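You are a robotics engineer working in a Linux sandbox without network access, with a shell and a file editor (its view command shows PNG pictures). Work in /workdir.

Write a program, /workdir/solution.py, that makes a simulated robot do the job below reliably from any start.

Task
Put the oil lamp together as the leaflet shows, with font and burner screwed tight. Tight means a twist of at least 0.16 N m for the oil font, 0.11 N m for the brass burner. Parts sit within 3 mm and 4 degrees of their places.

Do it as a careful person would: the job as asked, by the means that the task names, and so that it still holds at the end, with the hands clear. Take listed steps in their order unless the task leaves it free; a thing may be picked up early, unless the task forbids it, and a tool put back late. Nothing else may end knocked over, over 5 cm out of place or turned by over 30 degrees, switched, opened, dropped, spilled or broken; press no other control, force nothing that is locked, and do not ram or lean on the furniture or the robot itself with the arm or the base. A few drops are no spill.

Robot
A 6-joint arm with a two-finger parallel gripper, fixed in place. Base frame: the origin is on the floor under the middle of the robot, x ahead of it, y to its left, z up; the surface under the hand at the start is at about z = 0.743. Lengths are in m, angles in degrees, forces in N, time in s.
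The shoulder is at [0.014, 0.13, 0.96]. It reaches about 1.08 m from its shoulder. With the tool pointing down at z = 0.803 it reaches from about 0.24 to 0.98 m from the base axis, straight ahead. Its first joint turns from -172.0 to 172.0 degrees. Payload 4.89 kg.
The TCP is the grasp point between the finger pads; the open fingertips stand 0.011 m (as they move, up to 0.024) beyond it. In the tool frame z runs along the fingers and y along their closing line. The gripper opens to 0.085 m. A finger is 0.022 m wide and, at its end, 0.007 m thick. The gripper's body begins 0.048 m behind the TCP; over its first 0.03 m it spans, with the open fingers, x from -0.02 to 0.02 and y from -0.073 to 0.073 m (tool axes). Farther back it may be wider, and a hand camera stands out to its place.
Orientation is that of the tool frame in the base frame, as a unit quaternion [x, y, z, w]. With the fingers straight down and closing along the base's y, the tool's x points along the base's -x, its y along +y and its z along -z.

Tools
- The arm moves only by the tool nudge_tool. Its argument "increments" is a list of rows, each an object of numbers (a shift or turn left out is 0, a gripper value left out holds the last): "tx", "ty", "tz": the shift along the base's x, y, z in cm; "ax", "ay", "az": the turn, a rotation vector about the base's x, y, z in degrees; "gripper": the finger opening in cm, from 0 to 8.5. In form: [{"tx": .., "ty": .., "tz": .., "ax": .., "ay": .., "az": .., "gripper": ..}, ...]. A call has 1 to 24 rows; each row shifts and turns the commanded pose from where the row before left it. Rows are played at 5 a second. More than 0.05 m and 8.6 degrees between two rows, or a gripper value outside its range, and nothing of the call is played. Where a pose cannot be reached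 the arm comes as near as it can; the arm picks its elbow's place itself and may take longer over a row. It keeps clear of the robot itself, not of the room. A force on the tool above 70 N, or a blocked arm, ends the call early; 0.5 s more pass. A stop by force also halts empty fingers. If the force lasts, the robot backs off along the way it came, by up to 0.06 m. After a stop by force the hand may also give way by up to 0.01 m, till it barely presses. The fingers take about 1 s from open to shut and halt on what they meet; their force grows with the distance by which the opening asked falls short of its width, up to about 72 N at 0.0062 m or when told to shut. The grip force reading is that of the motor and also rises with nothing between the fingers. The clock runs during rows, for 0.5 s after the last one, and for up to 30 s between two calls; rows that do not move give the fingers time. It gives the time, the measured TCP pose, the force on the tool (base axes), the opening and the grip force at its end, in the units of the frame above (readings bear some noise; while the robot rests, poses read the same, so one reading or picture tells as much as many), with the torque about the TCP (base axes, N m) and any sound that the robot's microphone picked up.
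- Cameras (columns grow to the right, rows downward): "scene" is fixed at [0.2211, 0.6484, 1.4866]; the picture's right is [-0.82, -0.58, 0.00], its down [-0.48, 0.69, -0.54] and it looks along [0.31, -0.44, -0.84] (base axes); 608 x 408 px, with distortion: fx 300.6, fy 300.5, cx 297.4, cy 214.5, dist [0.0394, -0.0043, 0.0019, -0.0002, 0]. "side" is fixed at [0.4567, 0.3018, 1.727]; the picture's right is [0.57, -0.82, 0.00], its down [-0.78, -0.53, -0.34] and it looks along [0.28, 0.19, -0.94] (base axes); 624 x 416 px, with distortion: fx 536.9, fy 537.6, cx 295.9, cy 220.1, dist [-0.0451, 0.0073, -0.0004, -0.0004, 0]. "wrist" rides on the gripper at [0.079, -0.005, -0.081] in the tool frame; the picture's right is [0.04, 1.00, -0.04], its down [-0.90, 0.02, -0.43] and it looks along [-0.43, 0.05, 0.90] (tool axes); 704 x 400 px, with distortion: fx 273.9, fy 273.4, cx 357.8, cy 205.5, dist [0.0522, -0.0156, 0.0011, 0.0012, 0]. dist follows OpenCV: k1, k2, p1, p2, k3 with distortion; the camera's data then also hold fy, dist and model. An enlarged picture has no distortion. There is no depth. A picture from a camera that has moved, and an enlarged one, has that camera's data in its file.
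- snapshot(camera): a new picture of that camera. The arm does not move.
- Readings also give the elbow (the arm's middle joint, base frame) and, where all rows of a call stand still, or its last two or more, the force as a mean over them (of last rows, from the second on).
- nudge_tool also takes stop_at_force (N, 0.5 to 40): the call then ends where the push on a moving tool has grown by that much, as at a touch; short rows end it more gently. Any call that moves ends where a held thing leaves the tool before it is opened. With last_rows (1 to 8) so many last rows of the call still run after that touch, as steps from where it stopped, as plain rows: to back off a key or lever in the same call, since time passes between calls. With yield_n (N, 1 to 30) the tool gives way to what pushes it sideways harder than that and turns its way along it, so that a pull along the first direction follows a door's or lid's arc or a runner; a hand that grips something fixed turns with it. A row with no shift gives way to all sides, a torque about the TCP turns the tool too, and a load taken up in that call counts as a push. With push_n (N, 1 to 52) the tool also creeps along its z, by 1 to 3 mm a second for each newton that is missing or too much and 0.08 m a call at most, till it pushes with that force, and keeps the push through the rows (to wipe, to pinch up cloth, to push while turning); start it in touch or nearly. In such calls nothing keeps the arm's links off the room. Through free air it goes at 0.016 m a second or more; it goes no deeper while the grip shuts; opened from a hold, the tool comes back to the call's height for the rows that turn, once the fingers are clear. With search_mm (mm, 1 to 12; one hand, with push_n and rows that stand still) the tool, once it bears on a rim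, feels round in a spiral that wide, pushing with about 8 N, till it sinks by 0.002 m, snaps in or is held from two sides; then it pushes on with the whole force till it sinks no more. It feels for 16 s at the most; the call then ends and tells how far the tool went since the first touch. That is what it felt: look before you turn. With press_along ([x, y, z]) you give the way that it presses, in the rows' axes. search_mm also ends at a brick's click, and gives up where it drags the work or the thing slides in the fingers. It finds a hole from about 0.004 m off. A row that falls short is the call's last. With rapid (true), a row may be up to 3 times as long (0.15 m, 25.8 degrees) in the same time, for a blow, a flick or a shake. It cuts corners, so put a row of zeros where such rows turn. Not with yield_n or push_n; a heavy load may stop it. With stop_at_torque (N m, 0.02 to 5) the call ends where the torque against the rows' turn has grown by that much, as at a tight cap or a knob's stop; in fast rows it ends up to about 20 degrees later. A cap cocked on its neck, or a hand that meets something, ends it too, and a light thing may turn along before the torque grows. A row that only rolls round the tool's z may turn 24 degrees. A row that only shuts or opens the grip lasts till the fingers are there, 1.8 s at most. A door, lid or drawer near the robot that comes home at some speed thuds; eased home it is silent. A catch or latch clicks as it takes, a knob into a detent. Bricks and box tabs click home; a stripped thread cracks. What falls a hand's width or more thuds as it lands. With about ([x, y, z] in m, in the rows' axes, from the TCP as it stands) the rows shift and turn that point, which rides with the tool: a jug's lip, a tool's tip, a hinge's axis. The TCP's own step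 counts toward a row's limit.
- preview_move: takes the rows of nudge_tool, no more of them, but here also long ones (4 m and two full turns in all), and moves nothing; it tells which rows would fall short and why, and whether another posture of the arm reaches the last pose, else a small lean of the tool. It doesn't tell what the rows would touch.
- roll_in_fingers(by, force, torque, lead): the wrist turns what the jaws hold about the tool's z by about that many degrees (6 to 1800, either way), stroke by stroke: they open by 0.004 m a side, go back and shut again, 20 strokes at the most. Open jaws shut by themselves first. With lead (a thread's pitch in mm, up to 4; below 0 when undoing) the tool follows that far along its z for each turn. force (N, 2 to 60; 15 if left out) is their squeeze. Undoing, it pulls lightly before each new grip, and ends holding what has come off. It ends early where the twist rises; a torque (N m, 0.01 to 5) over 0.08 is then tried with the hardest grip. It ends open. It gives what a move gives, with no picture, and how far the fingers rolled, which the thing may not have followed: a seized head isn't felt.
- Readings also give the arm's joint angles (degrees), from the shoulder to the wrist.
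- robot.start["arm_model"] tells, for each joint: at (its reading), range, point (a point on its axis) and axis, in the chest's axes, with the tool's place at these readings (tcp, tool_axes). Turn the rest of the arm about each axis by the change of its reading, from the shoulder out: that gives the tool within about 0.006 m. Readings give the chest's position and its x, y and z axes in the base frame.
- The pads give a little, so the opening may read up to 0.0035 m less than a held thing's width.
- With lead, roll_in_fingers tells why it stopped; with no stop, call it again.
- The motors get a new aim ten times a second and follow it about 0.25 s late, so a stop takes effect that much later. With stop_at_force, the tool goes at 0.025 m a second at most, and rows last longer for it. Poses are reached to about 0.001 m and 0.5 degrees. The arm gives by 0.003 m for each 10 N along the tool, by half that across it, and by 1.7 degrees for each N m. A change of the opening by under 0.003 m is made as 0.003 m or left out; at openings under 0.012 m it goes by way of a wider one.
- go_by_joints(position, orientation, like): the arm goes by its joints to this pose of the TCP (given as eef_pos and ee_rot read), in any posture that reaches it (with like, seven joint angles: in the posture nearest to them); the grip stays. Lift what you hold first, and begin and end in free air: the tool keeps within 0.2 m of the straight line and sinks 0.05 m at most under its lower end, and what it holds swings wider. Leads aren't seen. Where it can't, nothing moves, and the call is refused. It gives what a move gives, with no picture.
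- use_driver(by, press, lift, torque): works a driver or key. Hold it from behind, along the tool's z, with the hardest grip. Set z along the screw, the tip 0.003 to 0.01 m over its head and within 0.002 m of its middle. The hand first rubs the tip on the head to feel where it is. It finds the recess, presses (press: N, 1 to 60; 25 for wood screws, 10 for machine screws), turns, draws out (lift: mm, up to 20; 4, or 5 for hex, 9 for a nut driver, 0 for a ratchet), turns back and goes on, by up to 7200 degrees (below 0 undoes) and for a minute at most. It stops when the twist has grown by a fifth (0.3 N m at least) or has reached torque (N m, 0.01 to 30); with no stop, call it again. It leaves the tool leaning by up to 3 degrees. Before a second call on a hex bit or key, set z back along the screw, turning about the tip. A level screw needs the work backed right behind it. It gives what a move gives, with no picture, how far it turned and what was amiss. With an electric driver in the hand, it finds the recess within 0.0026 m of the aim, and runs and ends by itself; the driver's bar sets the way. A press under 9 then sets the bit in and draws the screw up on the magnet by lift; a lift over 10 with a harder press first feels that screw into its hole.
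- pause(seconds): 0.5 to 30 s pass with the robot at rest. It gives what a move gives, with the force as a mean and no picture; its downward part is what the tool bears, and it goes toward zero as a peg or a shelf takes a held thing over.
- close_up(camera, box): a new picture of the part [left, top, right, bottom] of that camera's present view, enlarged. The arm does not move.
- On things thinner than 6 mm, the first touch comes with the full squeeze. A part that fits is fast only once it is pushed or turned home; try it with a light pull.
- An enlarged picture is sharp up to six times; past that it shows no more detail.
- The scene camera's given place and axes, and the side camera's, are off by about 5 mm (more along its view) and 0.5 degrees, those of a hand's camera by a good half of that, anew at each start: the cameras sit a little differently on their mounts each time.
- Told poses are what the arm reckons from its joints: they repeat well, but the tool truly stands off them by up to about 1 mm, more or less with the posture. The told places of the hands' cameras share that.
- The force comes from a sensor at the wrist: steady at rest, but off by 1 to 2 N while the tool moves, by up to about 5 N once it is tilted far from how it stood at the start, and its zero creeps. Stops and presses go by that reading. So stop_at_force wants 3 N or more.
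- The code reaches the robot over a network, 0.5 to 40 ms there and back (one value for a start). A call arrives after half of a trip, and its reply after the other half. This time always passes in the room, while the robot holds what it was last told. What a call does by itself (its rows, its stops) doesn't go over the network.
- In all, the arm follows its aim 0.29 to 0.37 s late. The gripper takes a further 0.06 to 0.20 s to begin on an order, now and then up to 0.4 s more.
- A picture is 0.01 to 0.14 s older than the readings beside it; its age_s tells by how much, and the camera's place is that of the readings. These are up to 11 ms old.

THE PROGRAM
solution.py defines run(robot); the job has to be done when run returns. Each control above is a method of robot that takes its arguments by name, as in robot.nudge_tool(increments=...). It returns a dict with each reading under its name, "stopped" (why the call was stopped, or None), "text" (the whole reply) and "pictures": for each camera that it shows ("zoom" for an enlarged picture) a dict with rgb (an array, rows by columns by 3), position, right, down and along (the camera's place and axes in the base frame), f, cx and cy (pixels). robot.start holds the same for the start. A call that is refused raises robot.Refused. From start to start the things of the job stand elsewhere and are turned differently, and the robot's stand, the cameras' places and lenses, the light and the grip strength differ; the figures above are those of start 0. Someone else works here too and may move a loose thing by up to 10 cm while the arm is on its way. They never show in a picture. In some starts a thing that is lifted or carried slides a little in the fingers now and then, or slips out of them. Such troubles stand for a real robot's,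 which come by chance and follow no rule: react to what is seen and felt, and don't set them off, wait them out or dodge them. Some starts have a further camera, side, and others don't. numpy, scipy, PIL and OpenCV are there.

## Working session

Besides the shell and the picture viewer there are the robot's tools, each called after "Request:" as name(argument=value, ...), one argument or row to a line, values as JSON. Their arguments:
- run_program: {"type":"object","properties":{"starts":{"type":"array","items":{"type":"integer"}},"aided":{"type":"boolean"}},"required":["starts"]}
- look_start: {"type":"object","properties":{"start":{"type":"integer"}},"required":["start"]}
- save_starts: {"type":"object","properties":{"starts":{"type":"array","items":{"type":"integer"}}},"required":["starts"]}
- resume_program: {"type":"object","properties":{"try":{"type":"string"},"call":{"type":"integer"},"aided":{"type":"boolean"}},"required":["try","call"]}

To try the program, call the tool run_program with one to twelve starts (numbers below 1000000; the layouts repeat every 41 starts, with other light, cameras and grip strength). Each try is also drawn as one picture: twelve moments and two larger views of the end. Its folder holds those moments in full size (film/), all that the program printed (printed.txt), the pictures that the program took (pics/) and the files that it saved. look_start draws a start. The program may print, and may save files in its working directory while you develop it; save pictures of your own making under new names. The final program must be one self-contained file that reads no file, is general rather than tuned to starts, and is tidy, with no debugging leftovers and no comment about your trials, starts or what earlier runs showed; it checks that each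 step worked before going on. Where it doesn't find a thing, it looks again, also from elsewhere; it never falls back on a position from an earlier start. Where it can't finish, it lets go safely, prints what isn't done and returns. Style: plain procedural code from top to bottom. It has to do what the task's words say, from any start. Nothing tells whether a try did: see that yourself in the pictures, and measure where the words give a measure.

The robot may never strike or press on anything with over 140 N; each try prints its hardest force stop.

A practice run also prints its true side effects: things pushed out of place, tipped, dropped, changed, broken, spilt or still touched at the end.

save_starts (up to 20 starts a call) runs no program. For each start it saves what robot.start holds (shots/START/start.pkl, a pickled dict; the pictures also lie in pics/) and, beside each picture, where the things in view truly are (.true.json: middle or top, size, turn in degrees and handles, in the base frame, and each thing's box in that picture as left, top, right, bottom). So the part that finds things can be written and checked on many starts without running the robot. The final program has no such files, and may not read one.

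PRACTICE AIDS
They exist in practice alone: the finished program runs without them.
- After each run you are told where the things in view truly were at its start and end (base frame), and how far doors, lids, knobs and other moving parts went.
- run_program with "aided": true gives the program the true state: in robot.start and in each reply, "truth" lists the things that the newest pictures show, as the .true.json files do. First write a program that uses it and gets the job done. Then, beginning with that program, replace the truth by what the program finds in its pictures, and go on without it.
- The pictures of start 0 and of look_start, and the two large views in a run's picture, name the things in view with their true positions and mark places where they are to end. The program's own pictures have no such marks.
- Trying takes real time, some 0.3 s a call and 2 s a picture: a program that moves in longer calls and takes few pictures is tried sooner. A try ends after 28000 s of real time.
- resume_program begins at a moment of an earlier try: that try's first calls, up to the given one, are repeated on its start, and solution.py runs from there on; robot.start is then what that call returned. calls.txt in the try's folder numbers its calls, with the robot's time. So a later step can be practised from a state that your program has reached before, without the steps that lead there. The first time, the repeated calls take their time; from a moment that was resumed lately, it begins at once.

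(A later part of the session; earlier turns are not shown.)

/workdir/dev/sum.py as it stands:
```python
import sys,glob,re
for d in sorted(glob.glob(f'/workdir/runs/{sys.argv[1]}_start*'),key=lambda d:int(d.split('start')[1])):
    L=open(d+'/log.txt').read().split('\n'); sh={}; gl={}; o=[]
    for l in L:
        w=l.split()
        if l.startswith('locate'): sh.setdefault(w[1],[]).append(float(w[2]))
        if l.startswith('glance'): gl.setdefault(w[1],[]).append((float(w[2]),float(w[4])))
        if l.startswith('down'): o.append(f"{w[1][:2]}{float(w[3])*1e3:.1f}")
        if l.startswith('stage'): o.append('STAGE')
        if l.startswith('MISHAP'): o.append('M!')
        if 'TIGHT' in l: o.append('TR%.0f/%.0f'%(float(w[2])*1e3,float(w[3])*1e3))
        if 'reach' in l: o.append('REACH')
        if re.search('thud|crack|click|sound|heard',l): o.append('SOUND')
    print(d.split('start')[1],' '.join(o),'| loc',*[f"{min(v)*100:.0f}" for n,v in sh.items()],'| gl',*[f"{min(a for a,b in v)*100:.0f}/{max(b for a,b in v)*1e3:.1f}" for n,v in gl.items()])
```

Request:
run_program(
  starts=[3,4,5,6,7,8,11,13,20,26,28,37],
)

```text
start 3: the program ran to its end; ended at 768 s after 322 calls; force stops 0; side effects: none; picture: runs/016_start3/film.png
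truly, at the start (base frame, m): lamp foot middle [0.829, 0.388, 0.772], turned 5.0 degrees; copper flame dome middle [0.715, 0.277, 0.761], turned 65.0 degrees; glass chimney middle [0.522, 0.474, 0.81], turned -130.0 degrees; tulip shade middle [0.603, 0.709, 0.786], turned -35.0 degrees; oil font middle [0.49, 0.633, 0.781], turned 81.0 degrees; brass burner middle [0.652, 0.28, 0.78], turned -164.0 degrees; lamp parts board middle [0.643, 0.499, 0.762], turned -61.0 degrees
truly, at the end (base frame, m): lamp foot middle [0.831, 0.388, 0.772], turned -9.0 degrees; copper flame dome middle [0.831, 0.388, 0.873], turned 66.0 degrees; glass chimney middle [0.831, 0.389, 0.922], turned -150.0 degrees; tulip shade middle [0.831, 0.389, 0.899], turned -59.0 degrees; oil font middle [0.831, 0.388, 0.816], turned 113.0 degrees; brass burner middle [0.828, 0.389, 0.849], turned -96.0 degrees; lamp parts board middle [0.644, 0.499, 0.762], turned -61.0 degrees; small blue t-shirt middle [1.075, 0.214, 0.774], its own corners (two of the hem, then the upper outer ends) [[1.123, 0.151, 0.744], [1.076, 0.206, 0.744], [1.129, 0.31, 0.743], [1.042, 0.126, 0.743]], the middle of its top edge [1.047, 0.296, 0.747], 21% lying open
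Looking again, since the shade is not where it was
The lamp is put together.

start 4: the program ran to its end; ended at 688 s after 276 calls; force stops 0; side effects: none; picture: runs/016_start4/film.png
truly, at the start (base frame, m): lamp foot middle [0.452, 0.524, 0.78], turned 72.0 degrees; copper flame dome middle [0.576, 0.431, 0.765], turned -138.0 degrees; glass chimney middle [0.632, 0.564, 0.818], turned 107.0 degrees; tulip shade middle [0.361, 0.74, 0.794], turned -154.0 degrees; oil font middle [0.303, 0.62, 0.789], turned 25.0 degrees; brass burner middle [0.681, 0.399, 0.787], turned -102.0 degrees
truly, at the end (base frame, m): lamp foot middle [0.452, 0.525, 0.78], turned 68.0 degrees; copper flame dome middle [0.452, 0.524, 0.885], turned -163.0 degrees; glass chimney middle [0.451, 0.525, 0.935], turned 110.0 degrees; tulip shade middle [0.452, 0.525, 0.911], turned -169.0 degrees; oil font middle [0.452, 0.525, 0.825], turned 135.0 degrees; brass burner middle [0.454, 0.523, 0.859], turned 32.0 degrees; lamp parts board middle [0.53, 0.619, 0.769], turned -30.0 degrees
The lamp is put together.

start 5: the program ran to its end; ended at 691 s after 278 calls; force stops 0; side effects: none; picture: runs/016_start5/film.png
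truly, at the start (base frame, m): lamp foot middle [0.581, 0.442, 0.769], turned -51.0 degrees; copper flame dome middle [0.587, 0.316, 0.757], turned -37.0 degrees; glass chimney middle [0.785, 0.43, 0.805], turned 113.0 degrees; tulip shade middle [0.674, 0.549, 0.782], turned 49.0 degrees; oil font middle [0.453, 0.52, 0.778], turned 171.0 degrees; brass burner middle [0.683, 0.218, 0.776], turned 121.0 degrees
truly, at the end (base frame, m): lamp foot middle [0.582, 0.443, 0.769], turned -59.0 degrees; copper flame dome middle [0.582, 0.443, 0.868], turned -28.0 degrees; glass chimney middle [0.582, 0.444, 0.916], turned 123.0 degrees; tulip shade middle [0.581, 0.445, 0.893], turned 60.0 degrees; oil font middle [0.582, 0.443, 0.812], turned -130.0 degrees; brass burner middle [0.58, 0.446, 0.844], turned -154.0 degrees; lamp parts board middle [0.605, 0.448, 0.758], turned -43.0 degrees
The lamp is put together.

start 6: the program ran to its end; ended at 677 s after 272 calls; force stops 0; side effects: none; picture: runs/016_start6/film.png
truly, at the start (base frame, m): lamp foot middle [0.617, 0.418, 0.76], turned 124.0 degrees; copper flame dome middle [0.719, 0.233, 0.746], turned -150.0 degrees; glass chimney middle [0.792, 0.394, 0.797], turned -119.0 degrees; tulip shade middle [0.576, 0.672, 0.774], turned -144.0 degrees; oil font middle [0.405, 0.56, 0.769], turned 103.0 degrees; brass burner middle [0.653, 0.288, 0.767], turned 166.0 degrees
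truly, at the end (base frame, m): lamp foot middle [0.617, 0.419, 0.76], turned 106.0 degrees; copper flame dome middle [0.617, 0.42, 0.86], turned -99.0 degrees; glass chimney middle [0.617, 0.42, 0.908], turned -109.0 degrees; tulip shade middle [0.617, 0.42, 0.885], turned -174.0 degrees; oil font middle [0.617, 0.419, 0.803], turned -18.0 degrees; brass burner middle [0.62, 0.419, 0.836], turned 77.0 degrees; lamp parts board middle [0.623, 0.482, 0.75], turned -47.0 degrees
The lamp is put together.

start 7: the program ran to its end; ended at 986 s after 391 calls; force stops 0; side effects: none; picture: runs/016_start7/film.png
truly, at the start (base frame, m): lamp foot middle [0.82, 0.429, 0.778], turned -61.0 degrees; copper flame dome middle [0.934, 0.335, 0.766], turned 81.0 degrees; glass chimney middle [0.877, 0.235, 0.815], turned -49.0 degrees; tulip shade middle [0.778, 0.627, 0.792], turned 31.0 degrees; oil font middle [0.642, 0.507, 0.787], turned -180.0 degrees; brass burner middle [0.853, 0.347, 0.776], turned 9.0 degrees
truly, at the end (base frame, m): lamp foot middle [0.8, 0.434, 0.778], turned -63.0 degrees; copper flame dome middle [0.8, 0.434, 0.879], turned 64.0 degrees; glass chimney middle [0.799, 0.434, 0.929], turned -39.0 degrees; tulip shade middle [0.799, 0.433, 0.905], turned 60.0 degrees; oil font middle [0.8, 0.434, 0.822], turned -27.0 degrees; brass burner middle [0.803, 0.434, 0.855], turned 84.0 degrees; lamp parts board middle [0.814, 0.433, 0.767], turned -54.0 degrees; oil lamp leaflet middle [0.979, 0.679, 0.88], turned -53.0 degrees
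Looking again, since the burner is not where it was
Looking again, since the move was stopped in row 7: the held thing left the tool
The lamp is put together.

start 8: the program ran to its end; ended at 672 s after 264 calls; force stops 0; side effects: none; picture: runs/016_start8/film.png
truly, at the start (base frame, m): lamp foot middle [0.739, 0.49, 0.773], turned -37.0 degrees; copper flame dome middle [0.826, 0.441, 0.761], turned 138.0 degrees; glass chimney middle [0.894, 0.338, 0.81], turned -153.0 degrees; tulip shade middle [0.669, 0.679, 0.786], turned -167.0 degrees; oil font middle [0.623, 0.452, 0.774], turned 140.0 degrees; brass burner middle [0.961, 0.475, 0.767], turned -37.0 degrees
truly, at the end (base frame, m): lamp foot middle [0.739, 0.49, 0.773], turned -48.0 degrees; copper flame dome middle [0.739, 0.49, 0.873], turned 147.0 degrees; glass chimney middle [0.739, 0.489, 0.921], turned -143.0 degrees; tulip shade middle [0.739, 0.489, 0.898], turned -177.0 degrees; oil font middle [0.739, 0.49, 0.816], turned 35.0 degrees; brass burner middle [0.737, 0.492, 0.848], turned -128.0 degrees; lamp parts board middle [0.767, 0.506, 0.762], turned -47.0 degrees
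The lamp is put together.

start 11: the program ran to its end; ended at 681 s after 272 calls; force stops 0; side effects: oil burner is still touched; picture: runs/016_start11/film.png
truly, at the start (base frame, m): lamp foot middle [0.431, 0.437, 0.763], turned -117.0 degrees; copper flame dome middle [0.641, 0.346, 0.752], turned 179.0 degrees; glass chimney middle [0.719, 0.581, 0.793], turned -156.0 degrees; tulip shade middle [0.367, 0.689, 0.777], turned -71.0 degrees; oil font middle [0.278, 0.564, 0.773], turned 117.0 degrees; brass burner middle [0.578, 0.367, 0.771], turned -76.0 degrees; lamp parts board middle [0.513, 0.54, 0.753], turned -34.0 degrees
truly, at the end (base frame, m): lamp foot middle [0.473, 0.496, 0.764], turned -119.0 degrees; copper flame dome middle [0.642, 0.344, 0.752], turned -179.0 degrees; glass chimney middle [0.719, 0.581, 0.793], turned -156.0 degrees; tulip shade middle [0.367, 0.689, 0.777], turned -71.0 degrees; oil font middle [0.473, 0.496, 0.807], turned -60.0 degrees; brass burner middle [0.302, 0.587, 0.809], turned -35.0 degrees; lamp parts board middle [0.513, 0.54, 0.753], turned -34.0 degrees; oil lamp leaflet middle [0.559, 0.897, 0.867], turned -31.0 degrees
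Looking again, since the burner is not where it was
Looking again, since there is no clear way for the arm
Looking again, since there is no clear way for the arm
Looking again, since there is no clear way for the arm
Looking again, since there is no clear way for the arm
Looking again, since there is no clear way for the arm
Looking again, since there is no clear way for the arm
Not done: burner, dome, chimney, shade

start 13: the program ran to its end; ended at 662 s after 255 calls; force stops 0; side effects: none; picture: runs/016_start13/film.png
truly, at the start (base frame, m): lamp foot middle [0.649, 0.489, 0.772], turned -44.0 degrees; copper flame dome middle [0.758, 0.338, 0.761], turned 78.0 degrees; glass chimney middle [0.845, 0.434, 0.809], turned 126.0 degrees; tulip shade middle [0.651, 0.642, 0.786], turned -36.0 degrees; oil font middle [0.51, 0.606, 0.781], turned -24.0 degrees; brass burner middle [0.559, 0.379, 0.764], turned 17.0 degrees
truly, at the end (base frame, m): lamp foot middle [0.65, 0.49, 0.772], turned -49.0 degrees; copper flame dome middle [0.65, 0.489, 0.87], turned 92.0 degrees; glass chimney middle [0.649, 0.489, 0.918], turned 136.0 degrees; tulip shade middle [0.649, 0.49, 0.895], turned -49.0 degrees; oil font middle [0.65, 0.49, 0.815], turned -103.0 degrees; brass burner middle [0.649, 0.487, 0.847], turned -13.0 degrees; lamp parts board middle [0.656, 0.486, 0.762], turned -52.0 degrees
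The lamp is put together.

start 20: the program ran to its end; ended at 907 s after 362 calls; force stops 0; side effects: none; picture: runs/016_start20/film.png
truly, at the start (base frame, m): lamp foot middle [0.631, 0.508, 0.776], turned -68.0 degrees; copper flame dome middle [0.683, 0.247, 0.764], turned -4.0 degrees; glass chimney middle [0.934, 0.544, 0.768], turned -56.0 degrees; tulip shade middle [0.61, 0.698, 0.79], turned -84.0 degrees; oil font middle [0.504, 0.615, 0.785], turned -175.0 degrees; brass burner middle [0.509, 0.429, 0.768], turned -2.0 degrees
truly, at the end (base frame, m): lamp foot middle [0.632, 0.508, 0.776], turned -77.0 degrees; copper flame dome middle [0.632, 0.507, 0.879], turned 20.0 degrees; glass chimney middle [0.633, 0.508, 0.929], turned -54.0 degrees; tulip shade middle [0.633, 0.509, 0.905], turned -103.0 degrees; oil font middle [0.632, 0.508, 0.821], turned -42.0 degrees; brass burner middle [0.633, 0.511, 0.854], turned 161.0 degrees; lamp parts board middle [0.647, 0.505, 0.765], turned -56.0 degrees
Looking again, since the chimney does not go down to its place
The lamp is put together.

start 26: the program ran to its end; ended at 717 s after 286 calls; force stops 0; side effects: none; picture: runs/016_start26/film.png
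truly, at the start (base frame, m): lamp foot middle [0.452, 0.457, 0.762], turned -157.0 degrees; copper flame dome middle [0.586, 0.432, 0.751], turned 28.0 degrees; glass chimney middle [0.817, 0.528, 0.754], turned 125.0 degrees; tulip shade middle [0.505, 0.709, 0.775], turned 156.0 degrees; oil font middle [0.39, 0.656, 0.771], turned -26.0 degrees; brass burner middle [0.515, 0.351, 0.769], turned 114.0 degrees; lamp parts board middle [0.544, 0.503, 0.752], turned -57.0 degrees
truly, at the end (base frame, m): lamp foot middle [0.453, 0.458, 0.762], turned -162.0 degrees; copper flame dome middle [0.453, 0.458, 0.86], turned 38.0 degrees; glass chimney middle [0.454, 0.457, 0.908], turned 172.0 degrees; tulip shade middle [0.454, 0.457, 0.885], turned 136.0 degrees; oil font middle [0.453, 0.458, 0.804], turned -170.0 degrees; brass burner middle [0.453, 0.455, 0.836], turned 1.0 degrees; lamp parts board middle [0.545, 0.503, 0.752], turned -57.0 degrees
The lamp is put together.

start 28: the program ran to its end; ended at 1579 s after 564 calls; force stops 0; side effects: none; picture: runs/016_start28/film.png
truly, at the start (base frame, m): lamp foot middle [0.66, 0.376, 0.77], turned 88.0 degrees; copper flame dome middle [0.916, 0.424, 0.755], turned 177.0 degrees; glass chimney middle [0.813, 0.244, 0.808], turned 77.0 degrees; tulip shade middle [0.789, 0.534, 0.784], turned 31.0 degrees; oil font middle [0.546, 0.547, 0.779], turned -51.0 degrees; brass burner middle [0.793, 0.354, 0.766], turned -175.0 degrees
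truly, at the end (base frame, m): lamp foot middle [0.661, 0.376, 0.77], turned 84.0 degrees; copper flame dome middle [0.916, 0.424, 0.755], turned 177.0 degrees; glass chimney middle [0.813, 0.244, 0.808], turned 77.0 degrees; tulip shade middle [0.789, 0.534, 0.784], turned 31.0 degrees; oil font middle [0.661, 0.376, 0.814], turned 162.0 degrees; brass burner middle [0.793, 0.354, 0.766], turned -175.0 degrees; lamp parts board middle [0.724, 0.449, 0.759], turned -54.0 degrees; oil lamp leaflet middle [0.915, 0.712, 0.872], turned -50.0 degrees; small blue t-shirt middle [1.157, 0.171, 0.771], its own corners (two of the hem, then the upper outer ends) [[1.208, 0.11, 0.74], [1.158, 0.163, 0.74], [1.208, 0.269, 0.74], [1.127, 0.082, 0.74]], the middle of its top edge [1.126, 0.252, 0.744], 21% lying open
Looking again, since the burner is nowhere to be seen
Looking again, since the burner is nowhere to be seen
Looking again, since the burner is nowhere to be seen
Looking again, since the burner is nowhere to be seen
Looking again, since the burner is nowhere to be seen
Looking again, since the burner is nowhere to be seen
Looking again, since the burner is nowhere to be seen
Not done: burner, dome, chimney, shade

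start 37: the program ran to its end; ended at 1835 s after 589 calls; force stops 0; side effects: none; picture: runs/016_start37/film.png
truly, at the start (base frame, m): lamp foot middle [0.668, 0.389, 0.766], turned 84.0 degrees; copper flame dome middle [0.95, 0.436, 0.754], turned 15.0 degrees; glass chimney middle [0.847, 0.392, 0.804], turned -48.0 degrees; tulip shade middle [0.723, 0.525, 0.78], turned -121.0 degrees; oil font middle [0.535, 0.562, 0.775], turned -108.0 degrees; brass burner middle [0.828, 0.264, 0.773], turned 163.0 degrees
truly, at the end (base frame, m): lamp foot middle [0.668, 0.39, 0.766], turned 80.0 degrees; copper flame dome middle [0.95, 0.436, 0.754], turned 15.0 degrees; glass chimney middle [0.847, 0.392, 0.804], turned -48.0 degrees; tulip shade middle [0.723, 0.525, 0.78], turned -121.0 degrees; oil font middle [0.668, 0.39, 0.81], turned -45.0 degrees; brass burner middle [0.565, 0.497, 0.776], turned -101.0 degrees; lamp parts board middle [0.751, 0.469, 0.755], turned -42.0 degrees; oil lamp leaflet middle [0.888, 0.782, 0.868], turned -55.0 degrees; small blue t-shirt middle [1.188, 0.274, 0.767], its own corners (two of the hem, then the upper outer ends) [[1.245, 0.218, 0.737], [1.19, 0.266, 0.737], [1.229, 0.376, 0.736], [1.168, 0.182, 0.736]], the middle of its top edge [1.149, 0.351, 0.74], 21% lying open
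truly, parts that move: brown gift box left front ear turns from 90 (shut) to 0 (open) degrees: -0 at the start, -0 to -0 on the way, -0 at the end; brown gift box front wall turns from 90 (shut) to 0 (open) degrees: -0 at the start, -0 to -0 on the way, -0 at the end
Looking again, since the burner is not where it was
Looking again, since the burner did not stay where it was set down
Looking again, since the burner is nowhere to be seen
Looking again, since the burner is nowhere to be seen
Looking again, since the burner is nowhere to be seen
Looking again, since the burner is nowhere to be seen
Looking again, since the burner is nowhere to be seen
Not done: burner, dome, chimney, shade
```

```bash
cd /workdir; python3 dev/sum.py 016
```

```text
3 fo-0.1 bu0.9 do-6.5 ch-0.0 M! sh-0.1 | loc 2 67 59 31 42 | gl 73/0.3 64/3.2 92/1.1 56/0.6 11/13.3
4 fo-0.4 bu0.5 do-6.1 ch3.5 ch3.4 sh-0.8 | loc 64 70 65 78 42 | gl 71/0.4 62/1.8 91/0.7 50/0.7 71/6.6
5 fo0.2 bu1.0 do-5.3 ch3.4 ch3.3 sh-0.4 | loc 64 72 61 80 52 | gl 71/1.2 61/1.1 92/0.7 63/0.6 77/1.4
6 fo0.7 bu0.9 do-5.8 ch-0.4 sh-0.1 | loc 57 64 57 34 42 | gl 69/0.6 57/0.8 89/1.2 53/0.7 66/2.1
7 fo0.3 fo-0.4 M! M! bu4.5 bu3.5 do-6.7 ch-0.6 sh-0.9 | loc 57 63 13 68 46 54 | gl 59/0.6 70/0.6 57/6.2 90/0.9 58/0.8 71/2.4
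8 fo0.3 bu0.0 do-5.6 ch-0.7 sh-0.7 | loc 62 62 58 80 47 | gl 72/1.0 59/1.1 90/1.6 54/1.1 71/1.8
11 fo0.7 fo1.1 M! STAGE bu2.4 bu2.7 TR-1000/13 M! TR-1000/29 M! TR-1000/29 M! TR-1000/29 M! TR-1000/29 M! TR-1000/29 M! | loc 71 68 7 36 42 57 | gl 63/1.3 71/0.7 8/1.2
13 fo0.4 bu0.4 do-5.2 ch-0.6 sh-0.8 | loc 57 68 58 80 51 | gl 74/1.0 62/1.3 94/0.7 63/0.9 67/3.4
20 fo-0.2 bu0.2 do-6.1 STAGE ch8.0 ch7.5 ch7.5 M! SOUND ch3.9 ch-0.4 sh-0.1 | loc 66 67 58 83 4 | gl 71/0.6 59/0.9 91/0.5 40/0.5 70/1.8
26 fo0.6 bu1.5 do-5.7 STAGE ch-0.3 ch-1.4 sh-0.7 | loc 58 64 58 68 30 | gl 70/0.4 61/0.7 92/1.2 36/3.2 66/0.9
28 fo0.7 M! M! M! M! M! M! M! | loc 54 62 15 71 39 | gl 75/0.7
37 fo0.2 M! STAGE bu1.6 M! M! M! M! M! M! | loc 59 65 9 76 10 | gl 73/1.3 17/18.8
```

```bash
cd /workdir && wc -l src/* dev/*.py && cat src/a_head.py src/b_geom.py src/c_arm.py
```

```text
    70 src/a_head.py
   194 src/b_geom.py
    81 src/c_arm.py
    74 src/d_cam.py
   112 src/e_fit.py
   199 src/f_find.py
    95 src/g_move.py
   124 src/h_look.py
    77 src/i_plan.py
   229 src/j_work.py
    14 dev/common.py
    10 dev/e1.py
    53 dev/e10.py
    36 dev/e2.py
    40 dev/e3.py
     9 dev/e4.py
    36 dev/e5.py
    23 dev/e6.py
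    49 dev/e7.py
    33 dev/e7lib.py
    24 dev/e8.py
    20 dev/e9.py
    13 dev/ed.py
    22 dev/grid.py
    57 dev/lib0.py
    14 dev/sum.py
    10 dev/t1.py
    69 dev/t2.py
    20 dev/t3.py
    13 dev/tile.py
    19 dev/tl.py
  1839 total
"""Put the oil lamp together: foot, font, burner, flame dome, chimney, shade.

Every part is a solid of revolution. Its pose is found by laying its outline over the edges in
pictures from the wrist camera. Grasps and paths are checked against the same shapes.
Poses are 4 x 4 matrices in the base frame, in metres; a part's origin is the middle of its underside.
"""
import itertools
from functools import lru_cache

import cv2
import numpy as np
from scipy.spatial.transform import Rotation

MM = 0.001
UP = np.array([0.0, 0.0, 1.0])
TOLD_TABLE_HEIGHT = 0.743
BOARD_THICKNESS = 0.008
BOARD_RIM = 0.006
FELT_SIZE = np.array([0.488, 0.248])
LEAFLET_HEIGHT = 0.28
OVER_LOOSE_PARTS = 0.14
HALF_PAD = 0.011
STAND_OFF = 0.045
LIFT = 0.035
RELEASE = 0.009
SHORTFALL = 0.002
ARM_RADIUS = 0.05
ROLL_LIMIT = 168

# Half sections (radius, height) in mm at full size: out along the underside, up the outside, down the inside.
SECTIONS = {
    "foot": [(0, 0), (57.9, 0), (57.9, 8.2), (56, 10), (50, 10), (48.5, 15.2), (45, 17), (30, 20), (18, 26),
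             (20.1, 29), (16.3, 32.2), (18.1, 37), (4.6, 37), (4.6, 48.8), (0, 48.8)],
    "font": [(0, 12), (5, 12), (5, 0), (18, 0), (18, 12), (31, 18), (40.2, 27.4), (43, 36), (40.4, 45.2), (31, 51.3),
             (18.9, 55), (18.9, 66.6), (13, 66.6), (13, 51.4), (38, 36), (16, 15), (0, 15)],
    "burner": [(0, 0), (5, 0), (5, 22), (10.5, 22), (12.3, 24), (12.3, 30.2), (18, 30.2), (18, 34), (23, 42.5),
               (33.2, 42.5), (33.2, 45.6), (27.5, 45.6), (27.5, 49.5), (23.9, 49.5), (23.9, 61.4), (22.9, 61.4),
               (22.9, 45.6), (12.8, 45.6), (12.8, 50.4), (0, 53)],
    "dome": [(13.8, 0), (16.5, 0), (16.5, 12.5), (14.7, 19), (10.6, 23.5), (8.7, 23.5), (12.1, 18.7), (13.8, 12)],
    "chimney": [(19.1, 0), (21.6, 0), (21.6, 17), (24.7, 29), (26, 40), (24.8, 52.4), (20.1, 70.5), (18.2, 90),
                (18.1, 126), (15.5, 126), (15.8, 90), (17.7, 70.5), (22.2, 52), (23.7, 40), (22.1, 28.5), (19.1, 16.5)],
    "shade": [(28.5, 0), (31.7, 0), (31.7, 8.6), (40, 15.9), (46.1, 29.7), (46.4, 40.7), (44.8, 51.8), (43.3, 61.4),
              (45.9, 70.2), (51.3, 76.6), (48, 76.6), (42.6, 69.7), (40.1, 61), (41.5, 52), (43.2, 40.7),
              (42.9, 30), (36.8, 16), (28.5, 8.2)],
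    "knob": [(18, 31), (39.5, 31), (39.5, 41.5), (18, 41.5)],
    "cup": [(12.7, 0), (21.2, 0), (21.2, 33), (12.7, 33)],
    "post": [(0, 0), (17, 0), (17, 4), (8.6, 16.3), (0, 16.3)],
    "pin": [(0, 0), (5, 0), (5, 10), (0, 10)],
}
FINE_REACHES = (6, 4, 2.5, 1.5, 1.5, 1, 1, 0.7, 0.7)
ORDER = ["foot", "font", "burner", "dome", "chimney", "shade"]
RESTING_TILTS = {"foot": [0], "shade": [0, 50, 83, 180], "font": [0, 51, 132, 180], "cup": [0],
                 "burner": [0, 35, 54, 120, 180], "dome": [0, 20, 92, 180], "post": [0], "chimney": [0, 95, 180]}
# The share of a part's outline that must lie on edges in close-ups for the part to count as found.
LEAST_SHARE = {"foot": 0.35, "font": 0.45, "burner": 0.42, "dome": 0.5, "chimney": 0.27, "shade": 0.4}
# Bands to grip a part across: radius and height of the band's edge in mm, and the side of that edge the pads are on.
BANDS = {"foot": [(20.1, 27, 1)], "font": [(18.9, 56.5, 1), (18, 10.5, -1)], "burner": [(26.3, 51, 1), (12.3, 29, -1)],
         "dome": [(16.5, 6, 1), (16.5, 2.5, 1), (16.5, 15, -1)], "chimney": [(18.3, 96, 1), (26, 27, 1), (21.6, 16, -1)],
         "shade": [(31.7, 7.5, -1)]}
# What each part goes on, and heights over that in mm: where it sits, where it is let go and where it begins to enter.
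SEATS = {"font": ("foot", 37, 40.8, 49), "burner": ("font", 36.2, 40, 67), "dome": ("burner", 45.3, 60, 63),
         "chimney": ("burner", 45.3, 45.3, 69), "shade": ("burner", 45.3, 45.3, 172)}
SCREWED = ["font", "burner"]
TIGHT_TWIST = 0.26

state = {}


class Mishap(Exception):
    """A step did not go as planned."""


# ---------------------------------------------------------------- geometry

def unit(v):
    v = np.asarray(v, float)
    return v / (np.linalg.norm(v, axis=-1, keepdims=True) + 1e-12)


def heading(degrees):
    return np.array([np.cos(np.radians(degrees)), np.sin(np.radians(degrees)), 0.0])


def bearing(v):
    return np.degrees(np.arctan2(v[1], v[0]))


def angle(a, b):
    return np.degrees(np.arccos(np.clip(unit(a) @ unit(b), -1, 1)))


def frame(origin, z=UP, x=(0.8, 0.6, 0.01)):
    """The pose at origin with this z axis, and its x axis as near to x as can be."""
    z = unit(z)
    x = unit(np.asarray(x) - z * (z @ np.asarray(x)))
    pose = np.eye(4)
    pose[:3] = np.column_stack([x, np.cross(z, x), z, origin])
    return pose


def motion(shift=(0, 0, 0), turn=(0, 0, 0)):
    pose = np.eye(4)
    pose[:3, :3] = cv2.Rodrigues(np.radians(np.asarray(turn, float)))[0]
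    pose[:3, 3] = shift
    return pose


def shifted(pose, by):
    return motion(by) @ pose


def inverse(pose):
    return np.linalg.inv(pose)


def apply(pose, points):
    return np.asarray(points, float) @ pose[:3, :3].T + pose[:3, 3]


def on_axis(pose, height_mm):
    return pose[:3, 3] + pose[:3, 2] * height_mm * MM * state["scale"]


def tilt(pose):
    return angle(pose[:3, 2], UP)


# ---------------------------------------------------------------- shapes of the parts and of the hand

def revolve(radius, height, azimuth):
    return np.stack(np.broadcast_arrays(radius * np.cos(azimuth), radius * np.sin(azimuth), height), -1)


@lru_cache
def extent(name):
    """Height of a part's middle, and the radius of the ball round it that holds the part, in mm."""
    section = np.array(SECTIONS[name], float)
    centre = (section[:, 1].min() + section[:, 1].max()) / 2
    return centre, np.hypot(section[:, 0], section[:, 1] - centre).max()


def middle(name, pose):
    return on_axis(pose, extent(name)[0])


def apart(name, pose, other):
    return np.linalg.norm(middle(name, pose) - middle(name, other))


def moved(name, pose, other):
    """How far the ends of a part's axis lie apart in the two poses, at the most."""
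    return max(np.linalg.norm(on_axis(pose, height) - on_axis(other, height)) for height in (0, 2 * extent(name)[0]))


@lru_cache
def distance_table(name):
    """Signed distance from the section in mm, on a grid of 0.2 mm that starts 40 mm under the part."""
    solid = np.zeros((1050, 500), np.uint8)
    cv2.fillPoly(solid, [np.round((np.array(SECTIONS[name]) + [0, 40]) * 5).astype(np.int32)], 1)
    return (cv2.distanceTransform(1 - solid, cv2.DIST_L2, 5) - cv2.distanceTransform(solid, cv2.DIST_L2, 5)) / 5


def section_distance(name, points_mm):
    table = distance_table(name)
    row, column = (points_mm[..., 2] + 40) * 5, np.hypot(points_mm[..., 0], points_mm[..., 1]) * 5
    i, j = np.clip(row, 0, table.shape[0] - 1), np.minimum(column, table.shape[1] - 1)
    return table[np.rint(i).astype(int), np.rint(j).astype(int)] + np.hypot(row - i, column - j) / 5


def to_part(pose, points):
    return (points - pose[:3, 3]) @ pose[:3, :3] / (MM * state["scale"])


def from_part(pose, points_mm):
    return apply(pose, points_mm * MM * state["scale"])


@lru_cache
def skin(name, spacing):
    """Samples of the circles at the section's corners, and of the section's sides."""
    section = np.array(SECTIONS[name], float)
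    along = unit(np.roll(section, -1, 0) - section)
    circles, sides = [], []
    for i, (radius, height) in enumerate(section):
        before, after, following = along[i - 1], along[i], section[(i + 1) % len(section)]
        if radius > 0:
            azimuth = np.linspace(0, 2 * np.pi, int(2 * np.pi * radius / spacing) + 2, endpoint=False) + i
            bend = np.degrees(np.arctan2(before[0] * after[1] - before[1] * after[0], before @ after))
            circles.append(np.column_stack([revolve(radius, height, azimuth), revolve(1, 0, azimuth + np.pi / 2),
                                            revolve(before[1], -before[0], azimuth),
                                            revolve(after[1], -after[0], azimuth), np.full(len(azimuth), bend)]))
        count = int(np.linalg.norm(following - section[i]) / spacing + 0.5)
        if abs(after[1]) > 0.05 and radius + following[0] > 0:
            sides += [[*(section[i] + (following - section[i]) * (k + 0.5) / count), *after] for k in range(count)]
    return np.vstack(circles), np.array(sides)


def part_points(name, pose):
    return from_part(pose, skin(name, 6.0)[0][:, :3])


def hidden_by(name, points_mm, eye_mm):
    """Which of the points the part hides from the eye, all in the part's frame."""
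    centre, radius = extent(name)
    rays = unit(eye_mm - points_mm)
    nearest = np.sum(([0, 0, centre] - points_mm) * rays, 1)
    near = np.linalg.norm(points_mm + rays * np.maximum(nearest, 0)[:, None] - [0, 0, centre], axis=1) < radius
    steps = np.maximum(nearest[near, None] + np.arange(-radius, radius, 1.0), 1.0)
    depth = section_distance(name, points_mm[near, None] + rays[near, None] * steps[..., None])
    near[near] = (depth < -0.45).any(1)
    return near


def outline(name, pose, eye, spacing):
    """Points (mm) and tangents, in the part's frame, of the creases and contours that show from the eye."""
    circles, sides = skin(name, spacing)
    eye = to_part(pose, eye)
    sight = eye - circles[:, :3]
    first, second = np.sum(circles[:, 6:9] * sight, 1) > 0, np.sum(circles[:, 9:12] * sight, 1) > 0
    glass = name == "chimney"
    shown = ((first != second) & ((circles[:, 12] > 0) | glass)) | ((abs(circles[:, 12]) > 42) & (first | second | glass))
    points, tangents = [circles[shown, :3]], [circles[shown, 3:6]]
    cosine = (sides[:, 0] - sides[:, 2] / sides[:, 3] * (sides[:, 1] - eye[2])) / (np.hypot(*eye[:2]) + 1e-9)
    grazed = sides[abs(cosine) < 1]
    for sign in (-1, 1):
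        azimuth = np.arctan2(eye[1], eye[0]) + sign * np.arccos(cosine[abs(cosine) < 1])
        points.append(revolve(grazed[:, 0], grazed[:, 1], azimuth))
        tangents.append(revolve(grazed[:, 2], grazed[:, 3], azimuth))
    points, tangents = np.vstack(points), np.vstack(tangents)
    seen = np.full(len(points), True) if glass else ~hidden_by(name, points, eye)
    return points[seen], tangents[seen]


def fingertip(width):
    """How far the fingertips stand beyond the TCP at this opening."""
    return np.sqrt(0.0572 ** 2 - (width / 2 - 0.0055) ** 2) - 0.0326


def hand_blocks(width):
    """The hand as blocks of 2 x 2 x 2 corners in the tool frame. The first six are pads, finger backs and knuckles."""
    y, tip = width / 2 / MM, fingertip(width) / MM
    fingers = [(11, (y, y + 7, tip), (y, y + 7, tip - 38)),
               (8, (y + 7, y + 13, tip - 7), (y + 7, y + 14, tip - 38)),
               (18, (y + 3, y + 16, tip - 39), (y + 1, y + 34, tip - 47)),
               (19, (y + 1, y + 34, tip - 47), (8, 73, -78))]
    body = [((-20, 20), (-25, 25, -48), (-42, 42, -78)),
            ((-58, 40), (-42, 42, -83), (-42, 42, -140)),
            ((62, 108), (-24, 20, -76), (-24, 20, -115))]
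    blocks = [((-x, x), *[(side * a, side * b, z) for a, b, z in ends]) for x, *ends in fingers for side in (-1, 1)]
    return np.array([[[[(x, y, z) for x in xs] for y in ys] for *ys, z in ends] for xs, *ends in blocks + body]) * MM


@lru_cache
def hand_points(width_mm):
    """Points over the hand's surface, closest together on the fingers."""
    points = []
    for index, block in enumerate(hand_blocks(width_mm * MM)):
        counts = [int(np.linalg.norm(np.diff(block, axis=k), axis=-1).max() / (0.006 if index < 4 else 0.014)) + 2
                  for k in range(3)]
        grid = np.array(list(itertools.product(*[np.linspace(0, 1, n) for n in counts])))
        grid = grid[((grid == 0) | (grid == 1)).any(1)]
        weights = np.stack([1 - grid, grid], -1)
        points.append(np.einsum("ni,nj,nk,ijkc->nc", weights[:, 0], weights[:, 1], weights[:, 2], block))
    return np.vstack(points)


# ---------------------------------------------------------------- the arm

def read_arm(start):
    """Link lengths from the arm model, and the wrist camera's told place on the hand."""
    model = start["arm_model"]
    point, axis = np.array(model["point"]), np.array(model["axis"])
    state["shoulder"] = point[0] + start["chest position"]
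    state["upper"] = np.linalg.norm(np.cross(point[3] - point[1], axis[1]))
    state["fore"] = np.linalg.norm(np.cross(point[4] - point[3], axis[1]))
    state["aside"] = (point[5] - point[0]) @ axis[1]
    state["link"] = abs((point[6] - point[5]) @ axis[5])
    state["hand"] = (np.array(model["tcp"]) - point[5]) @ axis[6]
    note(start)
    state["lens"] = start["pictures"]["wrist"]
    state["mount"] = inverse(state["tool"]) @ camera_pose(state["lens"])


def wrist_axes(position, z):
    """The wrist's centre, the normal of the arm's plane and the direction of the wrist link."""
    wrist = position - z * state["hand"]
    out = wrist - state["shoulder"]
    normal = heading(bearing(out) - np.degrees(np.arcsin(min(1, state["aside"] / np.hypot(*out[:2])))) + 90)
    return wrist, normal, unit(np.cross(z, normal))


def roll_of(tool):
    """The angle of the last joint at this tool pose."""
    link = wrist_axes(tool[:3, 3], tool[:3, 2])[2]
    return np.degrees(np.arctan2(tool[:3, 1] @ link, -tool[:3, 0] @ link))


def tool_pose(position, z, roll):
    z = unit(z)
    return frame(position, z, -wrist_axes(position, z)[2]) @ motion(turn=(0, 0, roll))


def arm_points(tool, spare):
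    """Points along the wrist and forearm, or None where the pose is out of easy reach."""
    wrist, normal, link = wrist_axes(tool[:3, 3], tool[:3, 2])
    knuckle = wrist - link * state["link"]
    end = knuckle - normal * state["aside"]
    out = end - state["shoulder"]
    span, upper, fore = np.linalg.norm(out), state["upper"], state["fore"]
    if span > upper + fore - spare or out @ np.cross(normal, UP) < 0.2 or abs(tool[:3, 2] @ normal) > 0.93:
        return None
    along = (span ** 2 + upper ** 2 - fore ** 2) / (2 * span)
    elbow = state["shoulder"] + unit(out) * along + np.cross(unit(out), normal) * np.sqrt(upper ** 2 - along ** 2)
    forearm = np.linspace(end, elbow, 8)
    hand = apply(tool, [(0.09, 0, -0.1), (0, 0, -0.1), (0, 0, 0)])
    if np.linalg.norm(hand[:, None] - forearm, axis=-1).min() < 0.11 + min(2.5 * spare, 0.02):
        return None
    return np.vstack([wrist + tool[:3, 2] * 0.06, np.linspace(wrist, knuckle, 3), (knuckle + end) / 2, forearm])


def note(reply):
    state["tool"] = np.eye(4)
    state["tool"][:3] = np.column_stack([Rotation.from_quat(reply["ee_rot"]).as_matrix(), reply["eef_pos"]])
    state["width"] = reply["width"]
    return reply


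def row(start, end):
    shift = (end[:3, 3] - start[:3, 3]) * 100
    turn = Rotation.from_matrix(end[:3, :3] @ start[:3, :3].T).as_rotvec(degrees=True)
    return dict(zip(("tx", "ty", "tz", "ax", "ay", "az"), map(float, [*shift, *turn])))


def between(start, end, step=0.04, turn=7.5):
    """Tool poses from start to end on a straight line, with the last joint kept inside its range."""
    rolls = roll_of(start), roll_of(end)
    count = 1
    while True:
        poses = [tool_pose(start[:3, 3] * (1 - t) + end[:3, 3] * t, start[:3, 2] * (1 - t) + end[:3, 2] * t,
                           rolls[0] * (1 - t) + rolls[1] * t) for t in np.linspace(0, 1, count + 1)]
        rows = np.array([list(row(a, b).values()) for a, b in zip(poses, poses[1:])])
        excess = max(np.linalg.norm(rows[:, :3], axis=1).max() / 100 / step, np.linalg.norm(rows[:, 3:], axis=1).max() / turn)
        if excess <= 1:
            return poses[1:]
        count = max(count + 1, int(count * excess))
```

```bash
cd /workdir && cat src/d_cam.py src/e_fit.py
```

```text
# ---------------------------------------------------------------- pictures

def camera_pose(picture):
    return frame(picture["position"], picture["along"], picture["right"])


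def make_view(picture, on_hand=True):
    """A picture without distortion, with what is needed to project into it."""
    rgb = np.ascontiguousarray(picture["rgb"], np.uint8)
    lens = np.array([[picture["f"], 0, picture["cx"]], [0, picture.get("fy", picture["f"]), picture["cy"]], [0, 0, 1]])
    free = np.full(rgb.shape[:2], 255, np.uint8)
    if "dist" in picture:
        rgb, free = (cv2.undistort(image, lens, np.array(picture["dist"], float)) for image in (rgb, free))
    free = cv2.erode(free, np.ones((7, 7)), borderValue=0)
    view = {"rgb": rgb, "lens": lens, "told": camera_pose(picture), "on_hand": on_hand, "tool": state["tool"]}
    if on_hand:
        margin = int(lens[0, 0] * (0.02 if state["calibrated"] else 0.08))
        for block in hand_blocks(state["width"])[:9]:
            hull = cv2.convexHull(project(view, apply(state["tool"], block.reshape(8, 3))).astype(np.int32))
            cv2.fillConvexPoly(free, hull, 0)
            cv2.polylines(free, [hull], True, 0, margin)
    view["free"] = free == 255
    return view


def camera_of(view):
    return view["told"] @ motion(*state["mount_error"].reshape(2, 3)) if view["on_hand"] else view["told"]


def project(view, points):
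    camera = camera_of(view)
    local = (points - camera[:3, 3]) @ camera[:3, :3]
    return local[..., :2] / np.maximum(local[..., 2:], 0.01) * view["lens"].diagonal()[:2] + view["lens"][:2, 2]


def pixel_size(view, point):
    camera = camera_of(view)
    return (point - camera[:3, 3]) @ camera[:3, 2] / view["lens"][0, 0]


def in_sight(view, pixels):
    rows, columns = view["free"].shape
    return view["free"][np.clip(pixels[..., 1], 0, rows - 1).astype(int), np.clip(pixels[..., 0], 0, columns - 1).astype(int)]


def sample(image, pixels):
    return cv2.remap(image, pixels.astype(np.float32), None, cv2.INTER_LINEAR, borderMode=cv2.BORDER_REPLICATE)


def snapshot(camera="wrist"):
    return make_view(state["robot"].snapshot(camera=camera)["pictures"][camera], camera == "wrist")


def close_up(points, margin):
    """An enlarged wrist picture that holds these points, with a margin round them."""
    lens = state["lens"]
    local = apply(inverse(state["tool"] @ state["mount"] @ motion(*state["mount_error"].reshape(2, 3))), points)
    depth = np.maximum(local[:, 2:], 0.03)
    pixels = local[:, :2] / depth * lens["f"] + [lens["cx"], lens["cy"]]
    size = np.array(lens["rgb"].shape[1::-1])
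    pad = margin * lens["f"] / depth.mean()
    low = np.clip(pixels.min(0) - pad, 0, size - 40)
    high = np.clip(pixels.max(0) + pad, low + 40, size)
    reply = state["robot"].close_up(camera="wrist", box=[int(v) for v in (*low, *high)])
    return make_view(reply["pictures"]["zoom"])


def viewpoint(point, distance, azimuth, elevation, spin=0):
    """The tool pose from which the wrist camera sees the point in this direction, clear of the fingers."""
    sight = heading(azimuth) * np.cos(np.radians(elevation)) - UP * np.sin(np.radians(elevation))
    camera = frame(point - sight * distance, sight, heading(azimuth + 90))
    return camera @ motion(turn=(0, 0, spin)) @ motion(turn=(-9, 0, 0)) @ inverse(state["mount"])


# ---------------------------------------------------------------- laying outlines over edges

def tones(view):
    """The picture as lightness and two weighted colour differences, whatever its exposure."""
    if "tones" not in view:
        rgb = view["rgb"].astype(np.float32)
        level = np.log(rgb + 0.35 * rgb.mean())
        view["tones"] = level @ np.array([[0.3, 1.2, 0.5], [0.5, -1.2, 0.5], [0.2, 0, -1.0]], np.float32)
    return view["tones"]


def seen_outline(name, pose, view, spacing, others=()):
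    """Outline points that neither the hand nor other parts hide, with their pixels and normals in the view.

    The glass chimney hides nothing, and its faint edges are lost in front of the burner."""
    eye = camera_of(view)[:3, 3]
    points, tangents = outline(name, pose, eye, spacing)
    world = from_part(pose, points)
    pixels = project(view, world)
    normals = unit(project(view, from_part(pose, points + tangents * 0.1)) - pixels)[:, ::-1] * [1, -1]
    seen = in_sight(view, pixels)
    for other, place in others:
        if other != "chimney":
            seen &= ~hidden_by(other, to_part(place, world), to_part(place, eye))
        if (name, other) == ("chimney", "burner"):
            seen &= np.linalg.norm(np.cross(unit(world - eye), on_axis(place, 49) - eye), axis=1) > 0.033 * state["scale"]
    return points[seen], pixels[seen], normals[seen]


def nearest_edges(view, pixels, normals, reach):
    """For each pixel, the offset along its normal to the likeliest edge within reach, and that edge's weight."""
    blur = max(1, int(reach / 5))
    if ("blurred", blur) not in view:
        view["blurred", blur] = cv2.GaussianBlur(tones(view), (0, 0), 0.8 * blur)
    offsets = np.arange(-int(reach / blur * 2) - 2, int(reach / blur * 2) + 3) * blur / 2
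    line = pixels[:, None] + normals[:, None] * offsets[:, None]
    tangents = normals[:, None, ::-1] * [1, -1] * blur
    profiles = np.array([sample(view["blurred", blur], line + tangents * k) for k in (-2, -1, 0, 1, 2)])
    across = np.linalg.norm(np.gradient(profiles.mean(0), axis=1), axis=-1) * 2
    lengthwise = np.linalg.norm(profiles[3] - profiles[1], axis=-1) / 2
    strength = np.maximum(across - 1.5 * lengthwise, 0)[:, 1:-1]
    before, here, after = across[:, :-2], across[:, 1:-1], across[:, 2:]
    weight = strength ** 2 / (strength ** 2 + 0.012 ** 2) * (here >= before) * (here > after)
    best = np.arange(len(pixels)), (weight * strength ** 0.3 * np.exp(-(offsets[1:-1] / reach) ** 2 * 1.5)).argmax(1)
    peak = (before - after)[best] / (2 * (before - 2 * here + after)[best] - 1e-9)
    return offsets[1:-1][best[1]] + np.clip(peak, -0.5, 0.5) * blur / 2, weight[best]


def fit(name, pose, views, reaches, others=(), calibrate=False, stiffness=0.01):
    """Move the part till its outline lies on edges, searching each of the reaches (mm) in turn.

    With calibrate, the size of the parts and the error of the camera's mount are found as well.
    Gives the pose and the share of the outline that found an edge."""
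    centre = motion(UP * extent(name)[0] * MM)
    steps = np.array([MM, MM, MM, 1, 1] + ([0.01, MM, MM, MM, 0.1, 0.1, 0.1] if calibrate else []))
    prior = np.array([stiffness] * 5 + [0.1] * 7)[:len(steps)]
    scale, mount_error, change = state["scale"], state["mount_error"], np.zeros(len(steps))

    def changed(by):
        by = by * steps
        if calibrate:
            state["scale"], state["mount_error"] = scale + by[5], mount_error + by[6:]
        return pose @ centre @ motion(by[:3], (*by[3:5], 0)) @ inverse(centre)

    share = 0.0
    for reach in reaches:
        found, now = [], changed(change)
        for view in views:
            size = pixel_size(view, middle(name, now)) / MM
            points, pixels, normals = seen_outline(name, now, view, 1.5 if size < 0.6 else 3.0, others)
            if len(points) > 8 and size > 0:
                offsets, weights = nearest_edges(view, pixels, normals, max(reach / size, 1.5))
                found.append((view, points, pixels + normals * offsets[:, None], normals * size, weights,
                              np.full(len(points), max(reach / 3, 0.6 * size))))
        if not found:
            return now, 0.0

        def misses(by):
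            at = changed(by)
            return np.concatenate([np.sum((project(v, from_part(at, p)) - edge) * n, 1) for v, p, edge, n, _, _ in found])

        weights, tolerance = (np.concatenate([entry[k] for entry in found]) for k in (4, 5))
        miss = misses(change)
        slope = np.column_stack([(misses(change + step) - miss) / 0.01 for step in np.eye(len(steps)) * 0.01])
        step = np.zeros(len(steps))
        for _ in range(4):
            trust = weights / (1 + ((miss + slope @ step) / tolerance) ** 2)
            step = -np.linalg.solve(slope.T * trust @ slope + np.diag(prior), slope.T * trust @ miss + prior * change)
        change = change + step
        share = np.mean(weights * np.exp(-((miss + slope @ step) / tolerance / 1.5) ** 2))
    return changed(change), share


def best_fit(name, guess, views, stiffness=0.01):
    """The fit close to the guess, unless fits from shifted, leaning or sunken starts lead to a clearly better one."""
    def fit_from(pose, reaches):
        return fit(name, pose, views, reaches, other_things(name), stiffness=stiffness)

    def fits_round(pose, shift, lean, reaches):
        centre = motion(UP * extent(name)[0] * MM)
        changes = [motion(way * shift) for way in np.vstack([np.zeros(3), np.eye(3), -np.eye(3)])]
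        changes += [motion(turn=heading(azimuth) * lean) for azimuth in range(0, 360, 90)]
        return [fit_from(pose @ centre @ change @ inverse(centre), reaches) for change in changes]

    fits = fits_round(guess, 0.003, 3, FINE_REACHES[3:]) + fits_round(guess, 0.008, 18, FINE_REACHES)
    fits += [fit_from(shifted(guess, -UP * drop), FINE_REACHES[3:]) for drop in np.arange(0.005, 0.018, 0.002)]
    for shift, lean in (0.005, 4), (0.0025, 2):
        fits += fits_round(max(fits, key=lambda entry: entry[1])[0], shift, lean, FINE_REACHES[3:])
    best = max(fits, key=lambda entry: entry[1])
    return best if best[1] > fits[0][1] + 0.03 else fits[0]
```

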